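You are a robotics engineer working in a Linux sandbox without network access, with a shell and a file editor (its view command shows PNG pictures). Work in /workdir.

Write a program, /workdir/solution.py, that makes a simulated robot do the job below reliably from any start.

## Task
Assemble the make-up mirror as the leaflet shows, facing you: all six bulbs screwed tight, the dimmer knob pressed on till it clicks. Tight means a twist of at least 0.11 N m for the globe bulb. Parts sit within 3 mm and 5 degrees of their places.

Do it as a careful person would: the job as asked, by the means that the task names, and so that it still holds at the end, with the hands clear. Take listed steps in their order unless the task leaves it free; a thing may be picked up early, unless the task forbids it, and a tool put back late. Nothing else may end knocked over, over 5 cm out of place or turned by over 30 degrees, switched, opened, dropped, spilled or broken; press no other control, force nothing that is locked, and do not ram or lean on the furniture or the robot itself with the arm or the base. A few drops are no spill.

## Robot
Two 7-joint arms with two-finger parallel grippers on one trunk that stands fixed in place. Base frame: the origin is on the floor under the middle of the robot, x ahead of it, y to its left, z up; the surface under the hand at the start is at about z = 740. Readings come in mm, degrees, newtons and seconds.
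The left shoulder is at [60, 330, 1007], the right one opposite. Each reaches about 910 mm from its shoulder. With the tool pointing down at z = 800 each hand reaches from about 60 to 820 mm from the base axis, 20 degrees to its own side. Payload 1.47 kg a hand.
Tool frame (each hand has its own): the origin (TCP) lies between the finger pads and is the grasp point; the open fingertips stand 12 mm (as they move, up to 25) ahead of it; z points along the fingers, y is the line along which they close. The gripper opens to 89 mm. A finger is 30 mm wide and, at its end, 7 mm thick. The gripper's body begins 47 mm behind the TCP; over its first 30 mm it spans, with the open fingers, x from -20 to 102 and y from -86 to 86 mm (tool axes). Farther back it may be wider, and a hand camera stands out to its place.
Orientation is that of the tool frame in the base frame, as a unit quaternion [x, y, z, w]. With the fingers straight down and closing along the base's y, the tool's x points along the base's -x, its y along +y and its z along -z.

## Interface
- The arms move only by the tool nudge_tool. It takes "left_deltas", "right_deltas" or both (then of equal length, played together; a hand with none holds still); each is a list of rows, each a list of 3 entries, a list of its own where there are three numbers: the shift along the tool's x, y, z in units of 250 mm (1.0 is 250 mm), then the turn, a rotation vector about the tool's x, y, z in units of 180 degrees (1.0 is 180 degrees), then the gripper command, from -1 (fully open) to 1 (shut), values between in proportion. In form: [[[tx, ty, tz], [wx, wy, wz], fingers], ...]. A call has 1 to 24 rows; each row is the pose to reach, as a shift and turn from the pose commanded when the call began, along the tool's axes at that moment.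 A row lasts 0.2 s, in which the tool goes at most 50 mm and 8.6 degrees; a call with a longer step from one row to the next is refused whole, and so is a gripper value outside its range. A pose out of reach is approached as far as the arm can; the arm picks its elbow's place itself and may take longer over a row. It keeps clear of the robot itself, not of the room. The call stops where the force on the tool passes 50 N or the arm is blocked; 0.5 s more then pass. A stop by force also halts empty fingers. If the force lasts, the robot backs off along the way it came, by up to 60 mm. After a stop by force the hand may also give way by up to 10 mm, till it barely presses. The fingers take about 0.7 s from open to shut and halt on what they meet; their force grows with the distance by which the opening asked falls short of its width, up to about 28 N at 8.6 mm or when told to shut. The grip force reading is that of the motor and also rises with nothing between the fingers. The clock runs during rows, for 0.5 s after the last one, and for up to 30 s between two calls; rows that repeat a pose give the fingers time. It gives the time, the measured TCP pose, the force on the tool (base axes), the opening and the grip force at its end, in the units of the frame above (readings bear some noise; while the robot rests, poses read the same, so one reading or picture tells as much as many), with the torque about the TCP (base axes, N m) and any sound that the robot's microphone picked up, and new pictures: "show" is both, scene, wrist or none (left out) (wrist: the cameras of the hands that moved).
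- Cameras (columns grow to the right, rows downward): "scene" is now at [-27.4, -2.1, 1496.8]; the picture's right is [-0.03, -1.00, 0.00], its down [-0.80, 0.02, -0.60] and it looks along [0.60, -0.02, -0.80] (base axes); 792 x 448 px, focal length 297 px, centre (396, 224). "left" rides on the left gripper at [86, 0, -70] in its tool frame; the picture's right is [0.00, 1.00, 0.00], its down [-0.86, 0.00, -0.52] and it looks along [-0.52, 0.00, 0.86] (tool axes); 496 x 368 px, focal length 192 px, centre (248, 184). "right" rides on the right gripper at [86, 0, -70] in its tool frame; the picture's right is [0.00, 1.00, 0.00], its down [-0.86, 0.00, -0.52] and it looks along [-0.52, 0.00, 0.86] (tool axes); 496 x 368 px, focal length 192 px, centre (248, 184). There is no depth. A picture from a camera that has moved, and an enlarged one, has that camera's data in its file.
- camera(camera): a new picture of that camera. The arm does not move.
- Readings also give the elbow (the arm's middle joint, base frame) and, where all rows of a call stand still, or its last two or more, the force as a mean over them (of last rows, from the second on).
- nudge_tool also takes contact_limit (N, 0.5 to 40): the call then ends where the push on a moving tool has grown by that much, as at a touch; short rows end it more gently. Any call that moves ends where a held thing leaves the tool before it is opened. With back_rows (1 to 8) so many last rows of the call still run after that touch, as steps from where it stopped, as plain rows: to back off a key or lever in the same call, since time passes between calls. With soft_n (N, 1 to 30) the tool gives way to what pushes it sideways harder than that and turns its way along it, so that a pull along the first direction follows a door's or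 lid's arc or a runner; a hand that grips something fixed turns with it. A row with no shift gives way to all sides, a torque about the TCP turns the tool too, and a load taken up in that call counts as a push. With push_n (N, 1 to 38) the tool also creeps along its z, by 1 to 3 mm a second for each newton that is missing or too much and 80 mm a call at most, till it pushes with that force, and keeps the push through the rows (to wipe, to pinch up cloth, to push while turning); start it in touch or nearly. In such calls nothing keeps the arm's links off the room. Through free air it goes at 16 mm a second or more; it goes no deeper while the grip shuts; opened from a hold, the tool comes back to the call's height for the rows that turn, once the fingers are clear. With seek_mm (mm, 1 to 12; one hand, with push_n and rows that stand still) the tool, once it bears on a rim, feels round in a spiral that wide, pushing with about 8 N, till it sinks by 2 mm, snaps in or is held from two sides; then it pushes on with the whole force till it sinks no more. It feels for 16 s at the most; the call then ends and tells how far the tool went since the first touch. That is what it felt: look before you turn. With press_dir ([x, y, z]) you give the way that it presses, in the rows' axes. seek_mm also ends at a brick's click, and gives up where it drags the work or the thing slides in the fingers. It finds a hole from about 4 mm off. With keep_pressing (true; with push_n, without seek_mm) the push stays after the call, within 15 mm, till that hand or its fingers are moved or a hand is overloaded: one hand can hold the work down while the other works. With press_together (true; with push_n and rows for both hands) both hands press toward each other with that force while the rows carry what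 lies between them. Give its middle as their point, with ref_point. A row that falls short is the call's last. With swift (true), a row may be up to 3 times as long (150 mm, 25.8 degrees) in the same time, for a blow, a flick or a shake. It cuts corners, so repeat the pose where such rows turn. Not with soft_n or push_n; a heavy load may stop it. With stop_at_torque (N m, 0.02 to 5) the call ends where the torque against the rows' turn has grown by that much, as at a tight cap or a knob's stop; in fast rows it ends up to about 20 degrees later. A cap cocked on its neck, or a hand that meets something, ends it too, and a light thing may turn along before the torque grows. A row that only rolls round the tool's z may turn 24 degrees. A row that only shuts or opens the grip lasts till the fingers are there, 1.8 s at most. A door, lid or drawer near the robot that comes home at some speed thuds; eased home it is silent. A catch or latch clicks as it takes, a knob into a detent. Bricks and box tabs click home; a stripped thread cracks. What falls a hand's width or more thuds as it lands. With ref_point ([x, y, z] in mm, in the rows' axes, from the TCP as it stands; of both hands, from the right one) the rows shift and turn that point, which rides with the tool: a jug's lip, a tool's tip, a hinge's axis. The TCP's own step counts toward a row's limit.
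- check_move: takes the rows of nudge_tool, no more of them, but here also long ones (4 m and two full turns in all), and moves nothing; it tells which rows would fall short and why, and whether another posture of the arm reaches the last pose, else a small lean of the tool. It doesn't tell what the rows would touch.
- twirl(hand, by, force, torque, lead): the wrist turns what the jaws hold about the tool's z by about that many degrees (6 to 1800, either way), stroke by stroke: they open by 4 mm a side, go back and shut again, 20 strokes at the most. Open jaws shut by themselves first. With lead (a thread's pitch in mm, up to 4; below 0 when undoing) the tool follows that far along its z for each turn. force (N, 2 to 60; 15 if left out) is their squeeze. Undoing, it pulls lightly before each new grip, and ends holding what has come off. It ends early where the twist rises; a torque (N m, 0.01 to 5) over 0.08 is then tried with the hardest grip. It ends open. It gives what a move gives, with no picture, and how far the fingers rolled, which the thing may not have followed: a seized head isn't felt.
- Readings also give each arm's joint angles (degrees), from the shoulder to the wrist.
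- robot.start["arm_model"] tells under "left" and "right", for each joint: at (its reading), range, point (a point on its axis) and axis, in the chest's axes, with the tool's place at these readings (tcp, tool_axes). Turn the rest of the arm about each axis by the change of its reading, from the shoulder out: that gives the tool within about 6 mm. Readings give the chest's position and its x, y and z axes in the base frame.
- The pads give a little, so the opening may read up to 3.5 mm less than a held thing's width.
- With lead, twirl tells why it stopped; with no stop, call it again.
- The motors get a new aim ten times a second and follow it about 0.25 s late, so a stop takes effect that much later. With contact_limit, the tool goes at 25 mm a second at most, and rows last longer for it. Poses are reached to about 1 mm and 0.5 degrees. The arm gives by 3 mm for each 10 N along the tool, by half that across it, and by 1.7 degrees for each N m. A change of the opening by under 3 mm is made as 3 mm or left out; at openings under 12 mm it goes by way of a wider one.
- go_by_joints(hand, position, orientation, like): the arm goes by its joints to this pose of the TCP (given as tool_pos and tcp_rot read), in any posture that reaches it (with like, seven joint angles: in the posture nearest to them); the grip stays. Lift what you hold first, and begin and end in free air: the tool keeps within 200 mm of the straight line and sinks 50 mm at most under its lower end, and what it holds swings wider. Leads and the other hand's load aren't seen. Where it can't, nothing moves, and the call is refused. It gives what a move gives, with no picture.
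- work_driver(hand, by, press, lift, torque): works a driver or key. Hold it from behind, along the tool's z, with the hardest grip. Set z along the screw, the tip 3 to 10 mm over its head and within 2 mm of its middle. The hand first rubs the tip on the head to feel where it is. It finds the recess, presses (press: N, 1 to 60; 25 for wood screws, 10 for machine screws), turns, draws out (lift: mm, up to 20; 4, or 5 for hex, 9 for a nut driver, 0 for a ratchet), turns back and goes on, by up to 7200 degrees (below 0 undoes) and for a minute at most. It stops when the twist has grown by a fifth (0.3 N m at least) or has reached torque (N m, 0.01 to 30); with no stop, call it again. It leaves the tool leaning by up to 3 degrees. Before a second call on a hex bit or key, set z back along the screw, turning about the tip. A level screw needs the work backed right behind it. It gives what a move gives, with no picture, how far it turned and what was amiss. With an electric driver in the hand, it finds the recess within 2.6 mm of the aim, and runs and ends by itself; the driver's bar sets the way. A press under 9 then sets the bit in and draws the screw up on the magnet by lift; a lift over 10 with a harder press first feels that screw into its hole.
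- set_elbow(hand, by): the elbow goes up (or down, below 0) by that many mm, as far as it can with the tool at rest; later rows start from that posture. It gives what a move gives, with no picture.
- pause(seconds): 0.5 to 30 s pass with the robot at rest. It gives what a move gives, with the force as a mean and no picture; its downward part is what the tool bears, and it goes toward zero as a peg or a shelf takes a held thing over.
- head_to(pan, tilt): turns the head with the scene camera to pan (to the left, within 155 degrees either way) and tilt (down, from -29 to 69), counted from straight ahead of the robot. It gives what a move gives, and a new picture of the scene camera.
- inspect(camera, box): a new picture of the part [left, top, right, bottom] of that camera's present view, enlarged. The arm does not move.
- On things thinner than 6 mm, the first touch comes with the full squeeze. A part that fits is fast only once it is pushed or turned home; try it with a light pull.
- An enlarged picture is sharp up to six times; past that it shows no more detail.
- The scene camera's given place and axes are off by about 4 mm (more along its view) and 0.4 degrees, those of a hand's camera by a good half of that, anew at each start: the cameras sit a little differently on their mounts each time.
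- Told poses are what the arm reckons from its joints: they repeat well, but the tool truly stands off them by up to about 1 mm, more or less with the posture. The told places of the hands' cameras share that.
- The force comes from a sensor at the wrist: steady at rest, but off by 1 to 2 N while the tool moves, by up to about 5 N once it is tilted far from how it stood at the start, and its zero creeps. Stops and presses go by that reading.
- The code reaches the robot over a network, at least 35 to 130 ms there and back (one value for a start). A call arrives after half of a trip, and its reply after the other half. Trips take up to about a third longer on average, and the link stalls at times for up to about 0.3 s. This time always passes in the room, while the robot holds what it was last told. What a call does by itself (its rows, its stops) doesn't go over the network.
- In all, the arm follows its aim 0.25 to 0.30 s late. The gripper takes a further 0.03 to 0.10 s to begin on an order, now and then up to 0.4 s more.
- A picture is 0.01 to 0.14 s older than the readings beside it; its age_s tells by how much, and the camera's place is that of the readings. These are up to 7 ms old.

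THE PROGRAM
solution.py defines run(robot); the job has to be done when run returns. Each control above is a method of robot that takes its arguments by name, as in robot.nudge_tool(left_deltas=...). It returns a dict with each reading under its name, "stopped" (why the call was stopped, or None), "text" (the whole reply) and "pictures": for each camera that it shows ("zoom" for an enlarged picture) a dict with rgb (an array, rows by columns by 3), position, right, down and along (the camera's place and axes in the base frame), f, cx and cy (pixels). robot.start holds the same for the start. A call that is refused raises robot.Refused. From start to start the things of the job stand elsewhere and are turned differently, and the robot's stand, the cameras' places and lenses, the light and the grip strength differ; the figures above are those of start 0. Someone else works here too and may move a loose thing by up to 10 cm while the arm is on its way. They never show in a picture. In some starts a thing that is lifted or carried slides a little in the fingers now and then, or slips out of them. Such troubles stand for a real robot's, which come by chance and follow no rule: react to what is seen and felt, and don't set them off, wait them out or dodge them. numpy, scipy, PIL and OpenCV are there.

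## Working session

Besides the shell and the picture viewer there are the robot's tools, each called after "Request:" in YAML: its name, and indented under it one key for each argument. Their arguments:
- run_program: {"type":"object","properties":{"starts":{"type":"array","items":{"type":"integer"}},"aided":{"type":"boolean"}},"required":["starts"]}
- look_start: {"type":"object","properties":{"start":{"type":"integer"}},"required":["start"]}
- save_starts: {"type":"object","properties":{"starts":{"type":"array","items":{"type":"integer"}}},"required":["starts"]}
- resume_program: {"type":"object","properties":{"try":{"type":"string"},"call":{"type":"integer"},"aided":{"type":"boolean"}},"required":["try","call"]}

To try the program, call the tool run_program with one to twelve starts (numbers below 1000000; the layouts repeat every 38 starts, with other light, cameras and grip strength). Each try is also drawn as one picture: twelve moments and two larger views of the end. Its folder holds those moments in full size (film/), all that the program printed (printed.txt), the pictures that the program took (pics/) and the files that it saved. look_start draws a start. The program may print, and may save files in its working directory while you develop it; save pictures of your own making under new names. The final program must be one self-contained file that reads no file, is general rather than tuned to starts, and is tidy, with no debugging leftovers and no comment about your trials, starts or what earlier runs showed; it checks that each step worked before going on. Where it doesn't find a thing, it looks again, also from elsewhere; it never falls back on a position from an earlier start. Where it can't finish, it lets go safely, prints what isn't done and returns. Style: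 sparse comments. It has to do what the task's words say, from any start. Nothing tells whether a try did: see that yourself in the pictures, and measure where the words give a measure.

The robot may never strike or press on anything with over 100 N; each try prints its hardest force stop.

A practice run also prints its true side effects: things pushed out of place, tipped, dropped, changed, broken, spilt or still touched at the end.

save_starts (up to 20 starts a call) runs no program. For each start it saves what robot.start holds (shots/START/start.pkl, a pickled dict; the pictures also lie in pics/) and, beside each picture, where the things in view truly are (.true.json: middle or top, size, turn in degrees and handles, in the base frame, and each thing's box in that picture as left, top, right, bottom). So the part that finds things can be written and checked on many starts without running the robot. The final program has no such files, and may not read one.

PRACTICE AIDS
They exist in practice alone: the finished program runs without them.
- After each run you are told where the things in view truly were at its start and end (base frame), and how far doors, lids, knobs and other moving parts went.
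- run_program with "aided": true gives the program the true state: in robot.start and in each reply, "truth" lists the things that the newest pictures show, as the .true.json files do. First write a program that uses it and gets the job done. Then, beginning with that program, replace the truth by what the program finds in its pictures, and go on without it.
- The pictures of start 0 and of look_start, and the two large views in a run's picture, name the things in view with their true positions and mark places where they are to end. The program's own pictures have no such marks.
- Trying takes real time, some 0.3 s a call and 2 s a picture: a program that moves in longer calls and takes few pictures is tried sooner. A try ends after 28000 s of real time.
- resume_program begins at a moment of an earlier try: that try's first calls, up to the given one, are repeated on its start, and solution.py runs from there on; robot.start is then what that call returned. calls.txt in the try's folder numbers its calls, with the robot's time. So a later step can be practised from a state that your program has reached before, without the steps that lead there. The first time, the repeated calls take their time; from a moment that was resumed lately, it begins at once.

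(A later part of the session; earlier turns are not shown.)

```bash
cd /workdir && cat src/c_picture.py src/d_parts.py
```

```text
# ---------------------------------------------------------------- pictures

# Weights on a picture's layers (light, red over blue, magenta over green) that tell a thing from its ground.
ANY, GOLD, PINK, WOOD = (0, 0, 0), (0, .6, -.5), (0, 0, 1), (0, 1, 0)
PALE, DARK, SHADE = (1, -.5, 0), (-.5, -1, 0), (-1, 0, 0)
LAYERS = np.float32([[1 / 3, 1, 1], [1 / 3, 0, -2], [1 / 3, -1, 1]])


def camera_pose(shot):
    return pose(shot['position'], np.array([shot['right'], shot['down'], shot['along']]).T)


class Picture:
    def __init__(self, shot, camera):
        self.camera, self.told = camera, camera_pose(shot)
        self.f, self.middle = shot['f'], np.array([shot['cx'], shot['cy']]) - .5
        self.colours = cv2.GaussianBlur(shot['rgb'].astype('f4'), (0, 0), .8) + 12
        self.layers = np.log(self.colours) @ LAYERS

    @property
    def pose(self):
        return self.told @ twist(self.camera.mount)

    def project(self, points, view=None):
        v = apply(inv(self.pose) if view is None else view, points)
        return self.middle + self.f * v[..., :2] / np.maximum(v[..., 2:], 1)

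    def shows(self, pixels, border=3):
        return ((pixels > border) & (pixels < np.array(self.layers.shape[1::-1]) - 1 - border)).all(-1)

    def at(self, pixels, plain=False):
        grid = np.ascontiguousarray(pixels, 'f4').reshape(len(pixels), -1, 2)
        values = cv2.remap(self.colours if plain else self.layers, grid, None, cv2.INTER_LINEAR, borderMode=cv2.BORDER_REPLICATE)
        return values.reshape(*pixels.shape[:-1], 3)

    def edges_near(self, pixels, normals, kinds, window):
        """How far along each normal the best edge of its kind lies, and its strength."""
        s = np.arange(-window - 1.5, window + 1.6, .5)
        strips = sum(self.at(pixels[:, None] + normals[:, None] * s[:, None] + d * normals[:, None, ::-1] * [1, -1], True)
                     for d in (-1.5, 0, 1.5))
        strips = strips / strips.mean(1, keepdims=True) @ LAYERS
        strength, s = contrast(strips[:, :-4] - strips[:, 4:], kinds), s[2:-2]
        i = (np.tanh(strength / .6) * np.exp(-.5 * (s / window) ** 2))[:, 1:-1].argmax(1) + 1
        n = np.arange(len(i))
        for _ in range(2):
            i = np.clip(i + np.sign(strength[n, i + 1] - strength[n, i - 1]).astype(int) *
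                        (strength[n, i] < np.maximum(strength[n, i - 1], strength[n, i + 1])), 1, len(s) - 2)
        a, b, c = strength[n, i - 1], strength[n, i], strength[n, i + 1]
        return s[i] + .25 * np.clip((a - c) / np.minimum(a - 2 * b + c, -1e-6), -2, 2), b

    def scale(self, point):
        """Pixels to the mm at this point."""
        return self.f / max(apply(inv(self.pose), point)[2], 20)

    def on_plane(self, pixel, point, normal=Z):
        T = self.pose
        ray = T[:3, :3] @ np.r_[(pixel - self.middle) / self.f, 1]
        return T[:3, 3] + ray * ((point - T[:3, 3]) @ normal) / (ray @ normal)

    def from_above(self, centre, reach, cell):
        """The points of a level grid, what the picture shows there, and which of them it shows."""
        s = np.arange(-reach, reach + 1, cell)
        points = np.asarray(centre) + np.dstack([*np.meshgrid(s, s, indexing='ij'), np.zeros((len(s), len(s)))])
        pixels = self.project(points)
        return points, self.at(pixels), self.shows(pixels)

    def trace(self, edges, T):
        """Where a thing's edges fall: those in view, their pixels and their outward normals."""
        view = inv(self.pose) @ T
        u, along, out = (self.project(edges[:, :3] + .1 * d, view) for d in (0, edges[:, 3:6], edges[:, 6:9]))
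        normals = unit((along - u)[:, ::-1] * [1, -1])
        normals *= np.sign(((out - u) * normals).sum(1))[:, None]
        ok = self.shows(u)
        return edges[ok], u[ok], normals[ok]

    def eye(self, T):
        return apply(inv(T), self.pose[:3, 3])


class Camera:
    """A camera, with the correction found for how it sits on its mount."""

    def __init__(self, job, name, carrier):
        self.job, self.name, self.carrier = job, name, carrier
        self.lens = job.state['pictures'][name]
        self.size = np.array(self.lens['rgb'].shape[1::-1])
        self.offset = inv(carrier()) @ camera_pose(self.lens)
        self.mount = np.zeros(6)

    def pixels(self, points):
        v = apply(inv(self.carrier() @ self.offset), points)
        return [self.lens['cx'], self.lens['cy']] + self.lens['f'] * v[..., :2] / np.maximum(v[..., 2:], 20)

    def zoom(self, middle, half):
        middle = np.clip(middle, half, self.size - half)
        box = [int(round(b)) for b in np.r_[middle - half, middle + half]]
        return self.job.call('inspect', camera=self.name, box=box)['pictures']['zoom']

    def look(self, points, margin):
        """A picture enlarged to show these points and so many mm round them."""
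        u = self.pixels(np.reshape(points, (-1, 1, 3)) + margin * np.vstack([np.eye(3), -np.eye(3)])).reshape(-1, 2)
        u = np.clip(u, 0, self.size)
        part = np.clip((np.ptp(u, axis=0) / self.size).max(), 1 / 6, 1)
        return Picture(self.zoom((u.min(0) + u.max(0)) / 2, self.size * part / 2), self)

    def overview(self, points):
        """One sharp picture of these points, put together from four enlarged ones."""
        u = np.clip(self.pixels(points), 0, self.size)
        low, span = u.min(0), np.ptp(u, axis=0)
        half = self.size * min((span / self.size).max() / 4 + .005, .5)
        shots = [self.zoom(low + span * corner, half) for corner in ([.25, .25], [.75, .25], [.25, .75], [.75, .75])]
        f = shots[0]['f']
        k = f / self.lens['f']
        middle = ([self.lens['cx'], self.lens['cy']] - low) * k
        canvas = np.zeros((*(span[::-1] * k).astype(int), 3), np.uint8)
        for shot in shots:
            s = f / shot['f']
            place = np.c_[s * np.eye(2), middle - .5 - s * (np.array([shot['cx'], shot['cy']]) - .5)]
            cv2.warpAffine(np.ascontiguousarray(shot['rgb'], np.uint8), place, canvas.shape[1::-1], canvas,
                           borderMode=cv2.BORDER_TRANSPARENT)
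        return Picture({**shots[0], 'rgb': canvas, 'cx': middle[0], 'cy': middle[1]}, self)


# Edges are rows of: point, direction along the edge, direction out of the thing, layer weights.

def edge_rows(points, along, out, kind):
    points = np.asarray(points, float)
    return np.hstack([points, *(np.broadcast_to(v, points.shape) for v in (along, out, kind))])


def spokes(n):
    a = np.arange(n) * 2 * np.pi / n
    return np.c_[np.cos(a), np.sin(a), np.zeros(n)]


def line(a, b, out, kind, n=6):
    a, b = np.array(a, float), np.array(b, float)
    return edge_rows(a + (b - a) * np.linspace(.1, .9, n)[:, None], unit(b - a), out, kind)


def ring(centre, radius, kind, n=24, sense=1):
    out = spokes(n)
    return edge_rows(centre + radius * out, np.cross(Z, out), sense * out, kind)


def oblong(centre, half, kind, n=6, sense=1):
    return np.vstack([line(centre + (out + side) * (*half, 0), centre + (out - side) * (*half, 0), sense * out, kind, n)
                      for out, side in ((X, Y), (-X, Y), (Y, X), (-Y, X))])


def drum(eye, centre, radius, height, kind, n=24):
    """The outline of an upright cylinder whose top has this centre."""
    top, foot = ring(centre, radius, kind, n), ring(centre - height * Z, radius, kind, n)
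    facing = ((eye - top[:, :3]) * top[:, 6:9]).sum(1) > 0
    rows = [top[~facing], foot[facing]]
    off = (eye - centre) * [1, 1, 0]
    if norm(off) > 3 * radius and norm(off) * height > .3 * radius * abs(eye[2] - centre[2]):
        cos = radius / norm(off)
        for s in (1, -1):
            out = unit(off) * cos + s * np.cross(Z, unit(off)) * np.sqrt(1 - cos ** 2)
            rows.append(line(centre + radius * out, centre + radius * out - height * Z, out, kind, 3))
    return np.vstack(rows)


def block(eye, centre, half, kind, n=6, rounding=0):
    """The outline of a box."""
    centre, half, rows = np.array(centre, float), np.array(half, float), []
    for a, b, c in ((X, Y, Z), (Y, Z, X), (Z, X, Y)):
        for u, v in ((a, b), (a, -b), (-a, b), (-a, -b)):
            middle = centre + (u + v) * (half - rounding)
            if ((eye - middle) @ u > 0) != ((eye - middle) @ v > 0):
                out = unit(np.cross(c, eye - middle))
                out *= np.sign(out @ (u + v))
                middle += rounding * out
                rows.append(line(middle - c * half, middle + c * half, out, kind, max(2, int(n * (c @ half) / half.max()))))
    return np.vstack(rows)


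def hoop(eye, centre, radius, thickness, kind, n=24):
    """Both outlines of a ring of round section."""
    rows = []
    for sense in (1, -1):
        e = ring(centre, radius, kind, n)
        out = unit(np.cross(e[:, 3:6], eye - e[:, :3]))
        out *= sense * np.sign((out * e[:, 6:9]).sum(1))[:, None]
        rows.append(edge_rows(e[:, :3] + thickness * out, e[:, 3:6], out, kind))
    return np.vstack(rows)


def ball(eye, radius, kind, n=32):
    view = pointing((0, 0, 0), eye, np.cross(eye, (.3, .5, .1)))
    sink = radius ** 2 / norm(eye)
    out = apply(view, spokes(n))
    return edge_rows(sink * unit(eye) + np.sqrt(radius ** 2 - sink ** 2) * out, np.cross(unit(eye), out), out, kind)


def contrast(difference, kinds):
    """How much a step in the layers, from outside to inside, looks like each edge."""
    kinds = kinds.reshape(len(kinds), *[1] * (difference.ndim - 2), 3).astype('f4')
    return np.where(kinds.any(-1), (difference * kinds).sum(-1), norm(difference * np.float32([1, .7, .5])))


def match(picture, outline, poses, reach, cell=2):
    """The best of these poses, each tried shifted in its own plane: (score from 0 to 1, pose)."""
    best = (-1, poses[0])
    k = picture.scale(poses[0][:3, 3])
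    s = np.arange(-(reach // cell), reach // cell + 1) * cell * k
    shifts = np.dstack(np.meshgrid(s, s)).reshape(-1, 2).astype('f4')
    for T in poses:
        every = outline(picture.eye(T))
        edges, u, normals = picture.trace(every, T)
        if len(edges) < max(6, .4 * len(every)):
            continue
        inner, outer = (picture.at((u + d * normals).astype('f4')[:, None] + shifts) for d in np.array([-1, 1]) * max(1.5, .8 * cell * k))
        scores = np.tanh(contrast(inner - outer, edges[:, 9:]) / .3).sum(0) / max(len(edges), .75 * len(every))
        if scores.max() > best[0]:
            best = (scores.max(), T, shifts[scores.argmax()])
    if len(best) == 2:
        return best
    score, T, moved = best
    return score, pose(picture.on_plane(picture.project(T[:3, 3]) + moved, T[:3, 3], T[:3, 2]), T[:3, :3])


def evidence(picture, outline, T):
    """How much more the picture speaks for a thing's edges than against them."""
    edges, u, normals = picture.trace(outline(picture.eye(T)), T)
    if not len(edges):
        return 0
    step = normals * max(1.5, picture.scale(T[:3, 3]))
    return (np.tanh(contrast(picture.at(u - step) - picture.at(u + step), edges[:, 9:]) / .25) - .4).sum()


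def fit(pictures, outline, T, spread, slack=3., mount=None):
    """Refines a pose till the outline lies on the pictures' edges: (share of it that does, pose).

    spread holds the pose's doubt along and about its own axes; mount, if given, that of the camera's mount."""
    camera, share = pictures[0].camera, 0
    doubt = np.r_[spread, np.zeros(6) if mount is None else mount]
    free, values, first = np.flatnonzero(doubt), np.zeros(12), camera.mount
    for narrowing in (1, .8, .6, .4, .25, .15, 0, 0):
        now, rows, hits = T @ twist(values[:6]), [np.c_[np.diag(1 / doubt[free]), -values[free] / doubt[free]]], []
        for picture in pictures:
            edges, u, normals = picture.trace(outline(picture.eye(now)), now)
            if len(edges) < 6:
                continue
            k = picture.scale(now[:3, 3])
            close = max(1.2, .35 * k)
            window = max(2 * close, slack * narrowing * k)
            miss, strength = picture.edges_near(u, normals, edges[:, 9:], window)
            weight = np.clip(strength / .15 - .3, 0, 1) / (1 + (2.5 * miss / window) ** 2) / close
            hits.append((np.abs(miss) < close) & (strength > .06))
            slopes = []
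            for step in np.eye(12)[free] * .05:
                lens = picture.told @ twist(picture.camera.mount + step[6:] * (picture.camera is camera))
                view = inv(lens) @ T @ twist(values[:6] + step[:6])
                slopes.append(((picture.project(edges[:, :3], view) - u) * normals).sum(1) / .05)
            rows.append(np.column_stack(slopes + [miss]) * weight[:, None])
        if not hits:
            break
        rows = np.vstack(rows)
        values[free] += np.linalg.lstsq(rows[:, :-1], rows[:, -1], rcond=None)[0]
        camera.mount, share = first + values[6:], np.concatenate(hits).mean()
    return share, T @ twist(values[:6])


def blobs(picture, kind, radius, centre, reach, count):
    """Places on a level plane where the picture stands out from its surroundings."""
    cell = max(2, radius / 10)
    points, layers, seen = picture.from_above(centre, reach + 2 * radius, cell)
    value = layers @ np.float32(kind)
    value = cv2.GaussianBlur(value, (0, 0), .55 * radius / cell) - cv2.GaussianBlur(value, (0, 0), 1.3 * radius / cell)
    size = int(radius / cell) | 1
    peaks = (value >= cv2.dilate(value, np.ones((size, size)))) & seen & (norm(points - centre) < reach) & (value > .02)
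    return points[peaks][np.argsort(-value[peaks])][:count]


# ---------------------------------------------------------------- the parts

BOARD_TOP, HOLDER_TOP, FRAME_REST = TABLE + 8, TABLE + 21, TABLE + 41
TABLE_HALF, TABLE_DEPTH = 615, 820

# The frame's origin is the middle of its plate: x across, y up, z out of its face.
SOCKETS = np.array([(x, y, 25.) for y in (90, 0, -90) for x in (-74, 74)])
TONGUE_END = np.array([0, -182., 0])
# The foot's origin is under its middle: x to its right, y to its back.
SLOT, RING, SHAFT = np.array([0, 29, 54.]), np.array([-60, -18.2, 20]), np.array([66, -22, 20.])
FRAME_SEAT = pose((0, 29, 204), np.array([X, Z, -Y]).T)
# A board's origin is the middle of its floor; y points to the side with the holders.
HOLDERS = np.array([(x, 30, 13.) for x in (-75, -15, 45)])
# A bulb's origin is the centre of its globe; z points to its base.
GLOBE, BULB_TIP = 20., 41.

SHAPES = {
    'bulb': [(shift(0, 0, 0), (0, 0, 0), GLOBE), (shift(0, 0, 19), (0, 0, 0), 10.5), (shift(0, 0, 31), (0, 0, 4), 7)],
    'knob': [(shift(0, 0, -9), (13, 9), 0)],
    'dish': [(shift(0, 0, -13), (28, 13), 0)],
    'foot': [(shift(0, 0, 10), (100, 57.5, 10), 0), (shift(SLOT - 17 * Z), (33, 17, 17), 0),
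             (shift(RING + 2.5 * Z), (25, 2.5), 0), (shift(SHAFT + 7 * Z), (3, 7), 0)],
    'frame': [(shift(0, 0, 0), (98, 120, 9), 0), (shift(0, -151, 0), (23, 31, 9), 0)]
    + [(shift(s - 8 * Z), (11, 8), 0) for s in SOCKETS],
    'rest': [(shift(0, -35, -35), (95, 155, 6), 0)] + [(shift(0, y, -21), (88, 13, 12), 0) for y in (95, -92)],
    'board': [(shift(0, 0, -2.5), (110, 75, 5.5), 0)],
    'holder': [(shift(0, 0, -6.5), (13.7, 6.5), 0)],
    'leaflet': [(turn(Y, 20) @ shift(15, 0, 142), (15, 212, 142), 0), (shift(145, 0, 130), (55, 212, 135), 0)],
}


def socket_outline(eye, n=16):
    return drum(eye, np.zeros(3), 11.05, 13.7, GOLD, n)


def frame_outline(eye, n=16):
    return np.vstack([socket_outline(eye - s, n) + np.r_[s, np.zeros(9)] for s in SOCKETS])


def foot_outline(eye):
    dots = [ring(SHAFT + 18.5 * heading(210 - 40 * k), .5 + .18 * k, SHADE, 4) for k in range(3, 7)]
    return np.vstack([oblong(SLOT, (32.8, 16.9), GOLD, 6), oblong(SLOT, (23.6, 9.7), SHADE, 5),
                      hoop(eye, RING + 2.8 * Z, 22.5, 2.3, GOLD, 16), block(eye, (0, 0, 10), (100, 57.5, 10), PALE, 12, 3)]
                     + dots * int(norm(eye) < 400))


def knob_outline(eye):
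    rim = ring(-2.2 * Z, 13, np.add(GOLD, (.6, 0, 0)), 32)
    return np.vstack([rim] + [ring(np.zeros(3), 11.6, ANY, 16)] * int(norm(eye) < 400))


def dish_outline(eye):
    return np.vstack([drum(eye, np.zeros(3), 28, 16, PINK, 32), ring(np.zeros(3), 24.2, ANY, 16)])


def tongue_outline(eye):
    return np.vstack([line((23 * s, -182, 9), (23 * s, -122, 9), s * X, PALE, 8) for s in (1, -1)]
                     + [line((-23, -182, 9), (23, -182, 9), -Y, PALE, 6)])


def holder_outline(eye):
    return np.vstack([ring(np.zeros(3), 7.7, SHADE, 20), ring(np.zeros(3), 13.7, ANY, 20)])


def board_outline(eye):
    return block(eye, (0, 0, -2.5), (110, 75, 5.5), DARK, 14)


def table_outline(eye):
    return oblong(np.array([TABLE_DEPTH / 2, 0, 0]), (TABLE_DEPTH / 2, TABLE_HALF), WOOD, 30)


def leaflet_outline(eye):
    return np.vstack([line((0, -210, 0), (0, 210, 0), -X, PALE, 24)] +
                     [line((0, 210 * s, 0), (22, 210 * s, 60), s * Y, PALE, 5) for s in (1, -1)])


def globe_outline(eye):
    return ball(eye, GLOBE, PALE)


def bulb_outline(eye):
    near = unit(eye * [1, 1, 0] + 1e-6)
    side, rows = np.cross(Z, near), []
    for r0, h0, r1, h1, kind, n in ((12, 16, 9.5, 21, PALE, 3), (9.5, 21, 9, 26.5, PALE, 4), (6.4, 27, 6.4, 38.5, ANY, 5)):
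        cos = (r0 - (r0 - r1) / (h1 - h0) * (eye[2] - h0)) / (eye @ near)
        for out in [cos * near + s * np.sqrt(1 - cos ** 2) * side for s in (1, -1) if abs(cos) < .9]:
            rows.append(line(r0 * out + h0 * Z, r1 * out + h1 * Z, out, kind, n))
    rim, joint = ring(26.5 * Z, 9, PALE, 24), ring(26.5 * Z, 6.4, PALE, 16, -1)
    if eye[2] < 26.5:
        rows.append(rim[rim[:, :3] @ near > 1])
    else:
        rows += [rim[rim[:, :3] @ near < -1], joint[joint[:, :3] @ near > 1]]
    dome = ball(eye - 35.6 * Z, 6.8, ANY, 20) + np.r_[35.6 * Z, np.zeros(9)]
    rows = np.vstack([ball(eye, GLOBE, PALE, 40), *rows, dome[dome[:, 2] > 38.5]])
    way = rows[:, None, :3] + unit(eye - rows[:, None, :3]) * np.arange(1, 50, 1.5)[:, None]
    body = np.interp(way[..., 2], [15, 16, 21, 26.4, 26.5, 39, 42], [0, 12, 9.5, 9, 6.4, 6.4, 0])
    hidden = ((norm(way) < GLOBE - .15) | (norm(way[..., :2]) < body - .3)).any(1)
    return rows[~hidden & ((rows[:, 2] < 15.5) | (norm(rows[:, :3]) > GLOBE + .1))]
```

```bash
cd /workdir && cat src/e_find.py src/f_bench.py
```

```text
# ---------------------------------------------------------------- finding things

def best(found):
    return max(found, key=lambda f: f[0], default=(0, None))


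def spun(point, yaws, anchor=(0, 0, 0)):
    return [shift(point) @ turn(Z, yaw) @ shift(np.negative(anchor)) for yaw in yaws]


def within(T, half, points):
    return (np.abs(apply(inv(T), points)[..., :2]) < half).all(-1)


def level(point, z):
    return np.array([point[0], point[1], z])


def settle(picture, outline, T, yaw=2):
    """Refines the pose of something that stands level at a known height."""
    return fit([picture], outline, T, (5, 5, .3, .05, .05, yaw), 4)


def find_table(picture):
    """The middle of the table's front edge."""
    return best(match(picture, table_outline, [shift(x, y, TABLE)], 30, 6)
                for x in range(120, 481, 60) for y in range(-240, 241, 60))[1][:3, 3]


def find_cloth(picture, centre, reach):
    """Boxes round large pink heaps."""
    points, layers, seen = picture.from_above(level(centre, TABLE + 20), reach, 8)
    pink = layers @ np.float32(PINK)
    count, labels = cv2.connectedComponents(((pink > np.median(pink[seen]) + .45) & seen).astype('u1'))
    heaps = [points[labels == i] for i in range(1, count) if (labels == i).sum() > 130]
    return [(shift((h.min(0) + h.max(0)) / 2), (*np.ptp(h, axis=0)[:2] / 2, 50), 0) for h in heaps]


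def find_frame(picture, centre, reach):
    spots = blobs(picture, GOLD, 9, level(centre, FRAME_REST + 19), reach + 120, 20)
    layout, guesses = SOCKETS * [1, 1, 0], []
    for a in spots:
        for b in spots[np.abs(norm(spots - a) - 90) < 8]:
            yaw = np.degrees(np.arctan2(*(a - b)[1::-1])) - 90
            for socket in layout[:4]:
                T = spun(level(a, FRAME_REST), [yaw], socket)[0]
                misses = norm(apply(T, layout)[:, None, :2] - spots[:, :2]).min(1)
                guesses.append((np.exp(-(misses / 10) ** 2).sum(), T))
    score, T = best(match(picture, frame_outline, [T @ turn(Z, a) for a in (-2, 0, 2)], 8)
                    for _, T in sorted(guesses, key=lambda g: -g[0])[:6])
    if T is None:
        return score, T
    T = settle(picture, frame_outline, T)[1]
    return score, best((match(picture, tongue_outline, [F], 2)[0], F) for F in (T, T @ turn(Z, 180)))[1]


def find_foot(picture, centre, reach, free):
    spots = [p for p in blobs(picture, GOLD, 20, level(centre, TABLE + 42), reach + 30, 12) if free(p)][:4]
    score, T = best(match(picture, foot_outline, spun(p, range(0, 360, 10), SLOT - 12 * Z), 16, 4) for p in spots)
    if T is None:
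        return score, T
    score, T = match(picture, foot_outline, [T @ turn(Z, a) for a in range(-8, 9, 2)], 8)
    return score, settle(picture, foot_outline, T)[1]


def find_boards(picture, centre, reach, free):
    found = []
    for p in [p for p in blobs(picture, DARK, 60, level(centre, BOARD_TOP), reach, 12) if free(p)][:5]:
        score, T = match(picture, board_outline, spun(p, range(-90, 90, 6)), 60, 6)
        score, T = match(picture, board_outline, [T @ turn(Z, a) for a in range(-4, 5, 2)], 8)
        if score > .4:
            found.append((score, settle(picture, board_outline, T)[1]))
    return distinct(found, 140)[:2]


def holders_on(picture, board):
    """The three holders' mouths, whichever way round the board lies."""
    def score(places):
        return sum(match(picture, holder_outline, [shift(p)], 2, 1)[0] for p in places)
    return max((apply(board, HOLDERS * [a, b, 1]) for a in (1, -1) for b in (1, -1)), key=score)


def find_leaflet(picture, centre, reach):
    score, T = best(match(picture, leaflet_outline, spun(level(centre, TABLE) + (x, y, 0), range(-24, 25, 4)), 48, 8)
                    for x in range(0, reach, 100) for y in range(-reach, reach + 1, 100))
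    return match(picture, leaflet_outline, [T @ turn(Z, a) for a in range(-4, 5)], 16)


def find_round(picture, outline, kind, radius, top, centre, reach, free):
    spots = [p for p in blobs(picture, kind, radius, level(centre, top - 3), reach, 16) if free(p)][:6]
    cell = min(2, 3 / picture.scale(centre))
    return best(match(picture, outline, [shift(level(p, top))], .7 * radius, cell) for p in spots)


def find_globes(picture, centre, reach, free):
    spots = [p for p in blobs(picture, PALE, GLOBE, level(centre, TABLE + 27), reach, 60) if free(p)]
    eye = picture.pose[:3, 3]
    found = [match(picture, globe_outline, [shift(p + unit(eye - p) * d) for d in (0, -8, 10, 22)], 14) for p in spots]
    return distinct([f for f in found if f[0] > .4], 30)


def distinct(found, apart):
    kept = []
    for score, T in sorted(found, key=lambda f: -f[0]):
        if all(norm(T[:3, 3] - K[:3, 3]) > apart for _, K in kept):
            kept.append((score, T))
    return kept


def bulb_at(centre, axis):
    return pointing(centre, axis, np.cross(axis, (.1, .2, 1)))


def fit_globe(picture, centre):
    """Refines a globe's place: (share of its outline that fits, centre)."""
    view = pointing(centre, centre - picture.pose[:3, 3], X + .3 * Y)
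    share, T = fit([picture], globe_outline, view, (4, 4, 15, 0, 0, 0), 3.5)
    return share, T[:3, 3]


def bulb_axis(views, guess=None):
    """The way from globe to base that suits these (picture, globe centre) best: (score, axis)."""
    def score(axis):
        return sum(evidence(picture, bulb_outline, bulb_at(centre, axis)) for picture, centre in views)

    def around(axis, step, n):
        T = bulb_at(np.zeros(3), axis)
        return [(T @ twist((0, 0, 0, a * step, b * step, 0)))[:3, 2] for a in range(-n, n + 1) for b in range(-n, n + 1)]

    axes = around(guess, 8, 2) if guess is not None else [
        heading(a) * np.sin(t) - Z * np.cos(t) for t in np.radians([0, 18, 36, 54, 70, 85, 100, 115, 130, 150])
        for a in np.linspace(0, 360, int(1 + 40 * np.sin(t)), endpoint=False)]
    leads = sorted(axes, key=score)[-3:]
    return best((score(a), a) for lead in leads for a in around(lead, 3, 2))


def fit_bulb(picture, T, doubt=6):
    return fit([picture], bulb_outline, T, (2, 2, 2, doubt, doubt, 0), 2.5)


def pointer_yaw(picture, T):
    """The knob's pose, turned so that its y runs along the dark pointer."""
    yaws = np.arange(0, 360., 1)
    rays = np.array([apply(T @ turn(Z, yaw), np.outer(np.linspace(4.5, 10, 8), Y)) for yaw in yaws])
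    light = picture.at(picture.project(rays))[..., 0].mean(1)
    dark = np.maximum(0, (np.median(light) + light.min()) / 2 - light)
    first = yaws[light.argmin()]
    off = wrap(yaws - first)
    return T @ turn(Z, first + np.average(off, weights=dark * (np.abs(off) < 20) + 1e-9))


def fit_foot(picture, T):
    return settle(picture, foot_outline, T)


def fit_dish(picture, T):
    return fit([picture], dish_outline, T, (3, 3, 1.5, 3, 3, 0), 4)


def fit_knob(picture, T):
    share, T = fit([picture], knob_outline, T, (3, 3, 1, 1.5, 1.5, 0), 3.5)
    return share, pointer_yaw(picture, T)


# ---------------------------------------------------------------- the bench

ROUND = {'knob': (knob_outline, np.add(GOLD, (.4, 0, 0)), 13, 18), 'dish': (dish_outline, PINK, 28, 26)}


def leaning(point, tilt, toward, roll):
    """A pose at a point whose z points down, leaning toward a heading."""
    return shift(point) @ turn(Z, toward) @ turn(Y, 180 - tilt) @ turn(Z, roll)


class Bench:
    """The robot at its table: what stands where, and the ways to look, take and put."""

    def __init__(self, robot):
        self.robot, self.state, self.room = robot, robot.start, Room()
        self.left, self.right = self.arms = Arm(self, 'left'), Arm(self, 'right')
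        self.left.other, self.right.other = self.right, self.left
        self.scene = self.table = None
        self.places, self.fitted, self.seen, self.count = {}, set(), set(), 0

    def call(self, name, **arguments):
        self.state = {**self.state, **getattr(self.robot, name)(**arguments)}
        return self.state

    def note(self, name, T):
        self.places[name] = T
        self.room.things[name] = [(T @ S, half, r) for S, half, r in SHAPES[name.split()[0]]]

    def add(self, kind, T):
        self.count += 1
        self.note(f'{kind} {self.count}', T)
        return f'{kind} {self.count}'

    def forget(self, *names):
        for name in names:
            self.places.pop(name, None)
            self.room.things.pop(name, None)

    def loose(self, kind):
        return [name for name in self.places if name.startswith(kind) and name not in self.fitted]

    def spot(self, name):
        return self.places[name][:3, 3]

    def arms_by(self, point):
        return self.arms if point[1] > self.table[1] else self.arms[::-1]

    def free(self, point, *names):
        """Whether a point lies over the table and not over the large things."""
        areas = {'frame': (shift(0, 0, 0), (96, 118)), 'foot': (shift(0, 0, 0), (98, 55)), 'leaflet': (shift(300, 0, 0), (305, 240))}
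        return (abs(point[1] - self.table[1]) < TABLE_HALF - 15 and point[0] > self.table[0] - 40 and
                not any(within(self.places[n] @ S, half, point) for n, (S, half) in areas.items()
                        if n in self.places and n not in names and self.places[n][2, 2] > .9))

    def floor(self, point):
        on_board = any(within(self.places[name], (110, 75), point) for name in self.loose('board'))
        return BOARD_TOP if on_board else TABLE

    # -- the scene camera

    def find_walls(self):
        self.call('head_to', pan=0, tilt=52)
        self.scene = Camera(self, 'scene', lambda: np.eye(4))
        self.table = find_table(Picture(self.scene.lens, self.scene))
        x, y = self.table[:2]
        self.room.things['walls'] = [(shift(0, y - TABLE_HALF - 485, 1000), (2000, 500, 2000), 0),
                                     (shift(x + TABLE_DEPTH + 470, 0, 1000), (500, 2000, 2000), 0),
                                     (shift(x + 660, y + TABLE_HALF + 485, 1000), (500, 500, 2000), 0)]

    def survey(self):
        """Draws both arms back and notes everything that isn't fitted yet."""
        for arm in self.arms:
            arm.park()
        centre, reach = self.table + (330, 0, 0), 700
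        picture = self.scene.overview([self.table + (x, y, 0) for x in (-30, 680) for y in (-570, 570)])
        if 'leaflet' not in self.places:
            self.room.things['cloth'] = find_cloth(picture, centre, reach)
            score, T = find_leaflet(picture, centre, 400)
            if score > .6:
                self.note('leaflet', T)
        if 'frame' not in self.fitted:
            score, T = find_frame(picture, centre, reach)
            if score > .5:
                self.note('frame', T)
                self.note('rest', self.places.get('rest', T))
            else:
                self.forget('frame')
        if 'frame' not in self.fitted:
            score, T = find_foot(picture, centre, reach, lambda p: self.free(p, 'foot'))
            self.note('foot', T) if score > .5 else self.forget('foot')
        rest = self.places.get('rest', shift(0, 0, 0)) @ shift(0, -35, 0)
        boards = find_boards(picture, centre, reach, lambda p: self.free(p) and not within(rest, (105, 165), p))
        self.forget(*self.loose('board'), *self.loose('holder'), *self.loose('bulb'))
        for _, T in boards:
            self.add('board', T)
            for mouth in holders_on(picture, T):
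                self.add('holder', shift(mouth))
        for name in ROUND:
            if name not in self.fitted and not self.note_round(name, picture, centre, reach):
                self.forget(name)
        self.note_globes(picture, centre, reach)

    def note_round(self, name, picture, centre, reach):
        outline, kind, radius, height = ROUND[name]
        score, T = find_round(picture, outline, kind, radius, BOARD_TOP + height, centre, reach, self.free)
        if score < .6:
            return False
        T = shift(picture.on_plane(picture.project(T[:3, 3]), (self.floor(T[:3, 3]) + height) * Z))
        self.note(name, settle(picture, outline, T, 0)[1])
        return True

    def note_globes(self, picture, centre, reach):
        for score, T in find_globes(picture, centre, reach, self.free):
            point = T[:3, 3]
            if any(norm(picture.project(self.spot(n)) - picture.project(point)) < 15 * picture.scale(point)
                   for n in self.fitted if n.startswith('bulb')):
                continue
            if score < .75 and fit_globe(self.scene.look(point, 30), point)[0] < .5:
                continue
            standing = picture.on_plane(picture.project(point), (BOARD_TOP + BULB_TIP) * Z)
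            if all(norm((standing - self.spot(h))[:2]) > 7 for h in self.loose('holder')):
                standing = picture.on_plane(picture.project(point), (self.floor(point) + GLOBE) * Z)
            self.add('bulb', bulb_at(standing, -Z))

    # -- the hand cameras

    def calibrate(self, arm):
        """Finds how a hand's camera sits, from three views of the frame with the wrist rolled."""
        F = self.places['frame']
        middle = apply(F, 25 * Z)
        toward = yaw_of(pointing(middle, Z, middle - arm.chain.points[1]))
        views = [(tilt / 10, [leaning(middle, tilt, toward, roll + sense * d) @ shift(0, 0, -215) for d in (0, 100, 200)])
                 for tilt in (0, 15, 30) for roll in range(0, 360, 60) for sense in (1, -1)]
        views = [(cost + arm.strain(poses[0]), poses) for cost, poses in views]
        pictures = []
        first, second, _ = views[arm.reach(views)][1]
        for _ in range(3):
            if pictures:
                arm.roll(rotvec(inv(first) @ second)[2])
            pictures.append(arm.camera.look(apply(F, SOCKETS), 35))
        score, F = find_frame(pictures[0], middle, 110)
        arm.camera.mount = np.zeros(6)
        share = 0
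        if score > .4:
            share, F = fit(pictures, frame_outline, F, (8, 8, .3, .1, .1, 2), 8, mount=(2.5, 2.5, 5, .25, .25, .25))
        if share < .65:
            arm.camera.mount = np.zeros(6)
            raise Trouble(f'the {arm.side} camera does not see the frame well')
        self.note('frame', F)

    def hover(self, arm, point, distance=250, away=None):
        """Brings the hand's camera over a point."""
        toward = yaw_of(pointing(point, Z, point - arm.chain.points[1])) if away is None else away
        views = [(tilt / 12, leaning(point, tilt, toward, roll) @ shift(0, 0, -distance) @ inv(arm.camera.offset))
                 for tilt in ((0, 15, 30) if away is None else (20, 30)) for roll in range(0, 360, 30)]
        arm.reach([(cost + arm.strain(T), [T]) for cost, T in views])

    def look_round(self, arm, point, away=None, reach=125):
        """Looks down on a point and notes anew the loose things near it."""
        self.hover(arm, point, away=away)
        picture = arm.camera.look(point, reach + 25)
        for name in self.loose('board'):
            if norm(self.spot(name) - point) < reach + 110:
                self.check_board(name, picture)
        for name in ROUND:
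            if name in self.loose(name) and norm(self.spot(name) - point) < reach:
                self.note_round(name, picture, self.spot(name), 110)
        known = {name: self.places[name] for name in self.loose('bulb')}
        self.forget(*[name for name, T in known.items() if norm((T[:3, 3] - point)[:2]) < reach - 30])
        for score, T in find_globes(picture, point, reach, self.free):
            share, centre = fit_globe(picture, T[:3, 3])
            if share < .5 or not -6 < centre[2] - TABLE - GLOBE < 60:
                continue
            close = arm.camera.look(centre, 48)
            centre = fit_globe(close, centre)[1]
            T = bulb_at(centre, -Z)
            if not self.holder_under(centre):
                T = fit_bulb(close, bulb_at(centre, bulb_axis([(close, centre)])[1]))[1]
            same = [name for name, K in known.items() if norm(K[:3, 3] - centre) < 30]
            name = same[0] if same else self.add('bulb', T)
            self.note(name, T)
            if angle(close.eye(T), Z) < 135 or self.holder_under(centre):
                self.seen.add(name)
        return picture

    def check_board(self, name, picture):
        """Follows a board, with its holders, to where a picture shows it."""
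        board = self.places[name]
        holders = [h for h in self.loose('holder') if within(board, (110, 75), self.spot(h))]
        mouths = [apply(inv(board), self.spot(h)) for h in holders]

        def outline(eye):
            return np.vstack([board_outline(eye)] + [holder_outline(eye) + np.r_[m, np.zeros(9)] for m in mouths])

        score, T = match(picture, outline, [board @ turn(Z, a) for a in range(-3, 4)], 10)
        if score > .25:
            T = settle(picture, outline, T)[1]
            self.note(name, T)
            for holder, mouth in zip(holders, mouths):
                self.note(holder, shift(apply(T, mouth)))

    def holder_under(self, centre):
        near = [h for h in self.loose('holder') if norm(self.spot(h) + (BULB_TIP - 13) * Z - centre) < 9]
        return near[0] if near else None

    # -- taking and putting

    def roomy(self, poses, width, back=(0, 12, 25, 45, 70), skip=()):
        """The least gap that the hand keeps on its way along its z to each of these poses."""
        lanes = np.asarray(poses)[:, None] @ np.array([shift(0, 0, -b) for b in back])
        return self.room.hand_clearance(lanes, hand_balls(width), skip).min(1)

    def take(self, arm, name, grasps, size, refit, view=48):
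        """Grips a thing by the best of (cost, grasp in its own frame, poses it is to pass); gives that one's index."""
        width, T = size + 11, self.places[name]
        poses = T @ np.array([grasp[1] for grasp in grasps])
        gaps = self.roomy(poses, width)
        costs = arm.strain(poses) + np.where(gaps > .5, np.maximum(0, 4 - gaps), np.inf)
        index = arm.reach([(c + cost, [P @ shift(0, 0, -70), P] + [S @ G for S in then or [shift(0, 0, 55) @ T]])
                           for c, P, (cost, G, then) in zip(costs, poses, grasps)], width=width)
        share, found = refit(arm.camera.look(T[:3, 3], view), T)
        if share < .45 or norm(found[:3, 3] - T[:3, 3]) > 10:
            raise Trouble(f'the {name.split()[0]} is not where it was')
        self.note(name, found)
        P = shift(found[:3, 3] - T[:3, 3]) @ turn(Z, rotvec(found @ inv(T))[2], T[:3, 3]) @ poses[index]
        arm.move(P @ shift(0, 0, -32))
        if arm.move(P, step=5, settle=1, contact_limit=5):
            raise Trouble(f'the fingers met something by the {name.split()[0]}')
        if abs(arm.grip(0) - size + 1.5) > 4:
            arm.grip(width)
            raise Trouble(f'the fingers missed the {name.split()[0]}')
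        arm.held, arm.grasp = name, inv(found) @ arm.pose
        self.forget(name)
        return index

    def lift(self, arm):
        arm.move(shift(0, 0, 15) @ arm.pose, shift(0, 0, 55) @ arm.pose, step=20, settle=1)

    def check_hold(self, arm, size, refit, *also):
        """Looks how the held thing sits in the fingers."""
        picture = arm.camera.look([arm.load[:3, 3], *also], size / 2 + (12 if also else 28))
        share, T = refit(picture, arm.load)
        if abs(arm.opening - size + 1.5) > 5:
            raise Slipped(f'the {arm.held.split()[0]} left the fingers')
        if share > .35:
            arm.grasp = inv(T) @ arm.pose
        return picture

    def release(self, arm, width, back=65):
        name, T = arm.held, arm.load
        arm.grip(width)
        arm.held = None
        self.note(name, T)
        arm.move(arm.pose @ shift(0, 0, -back), step=25)
```

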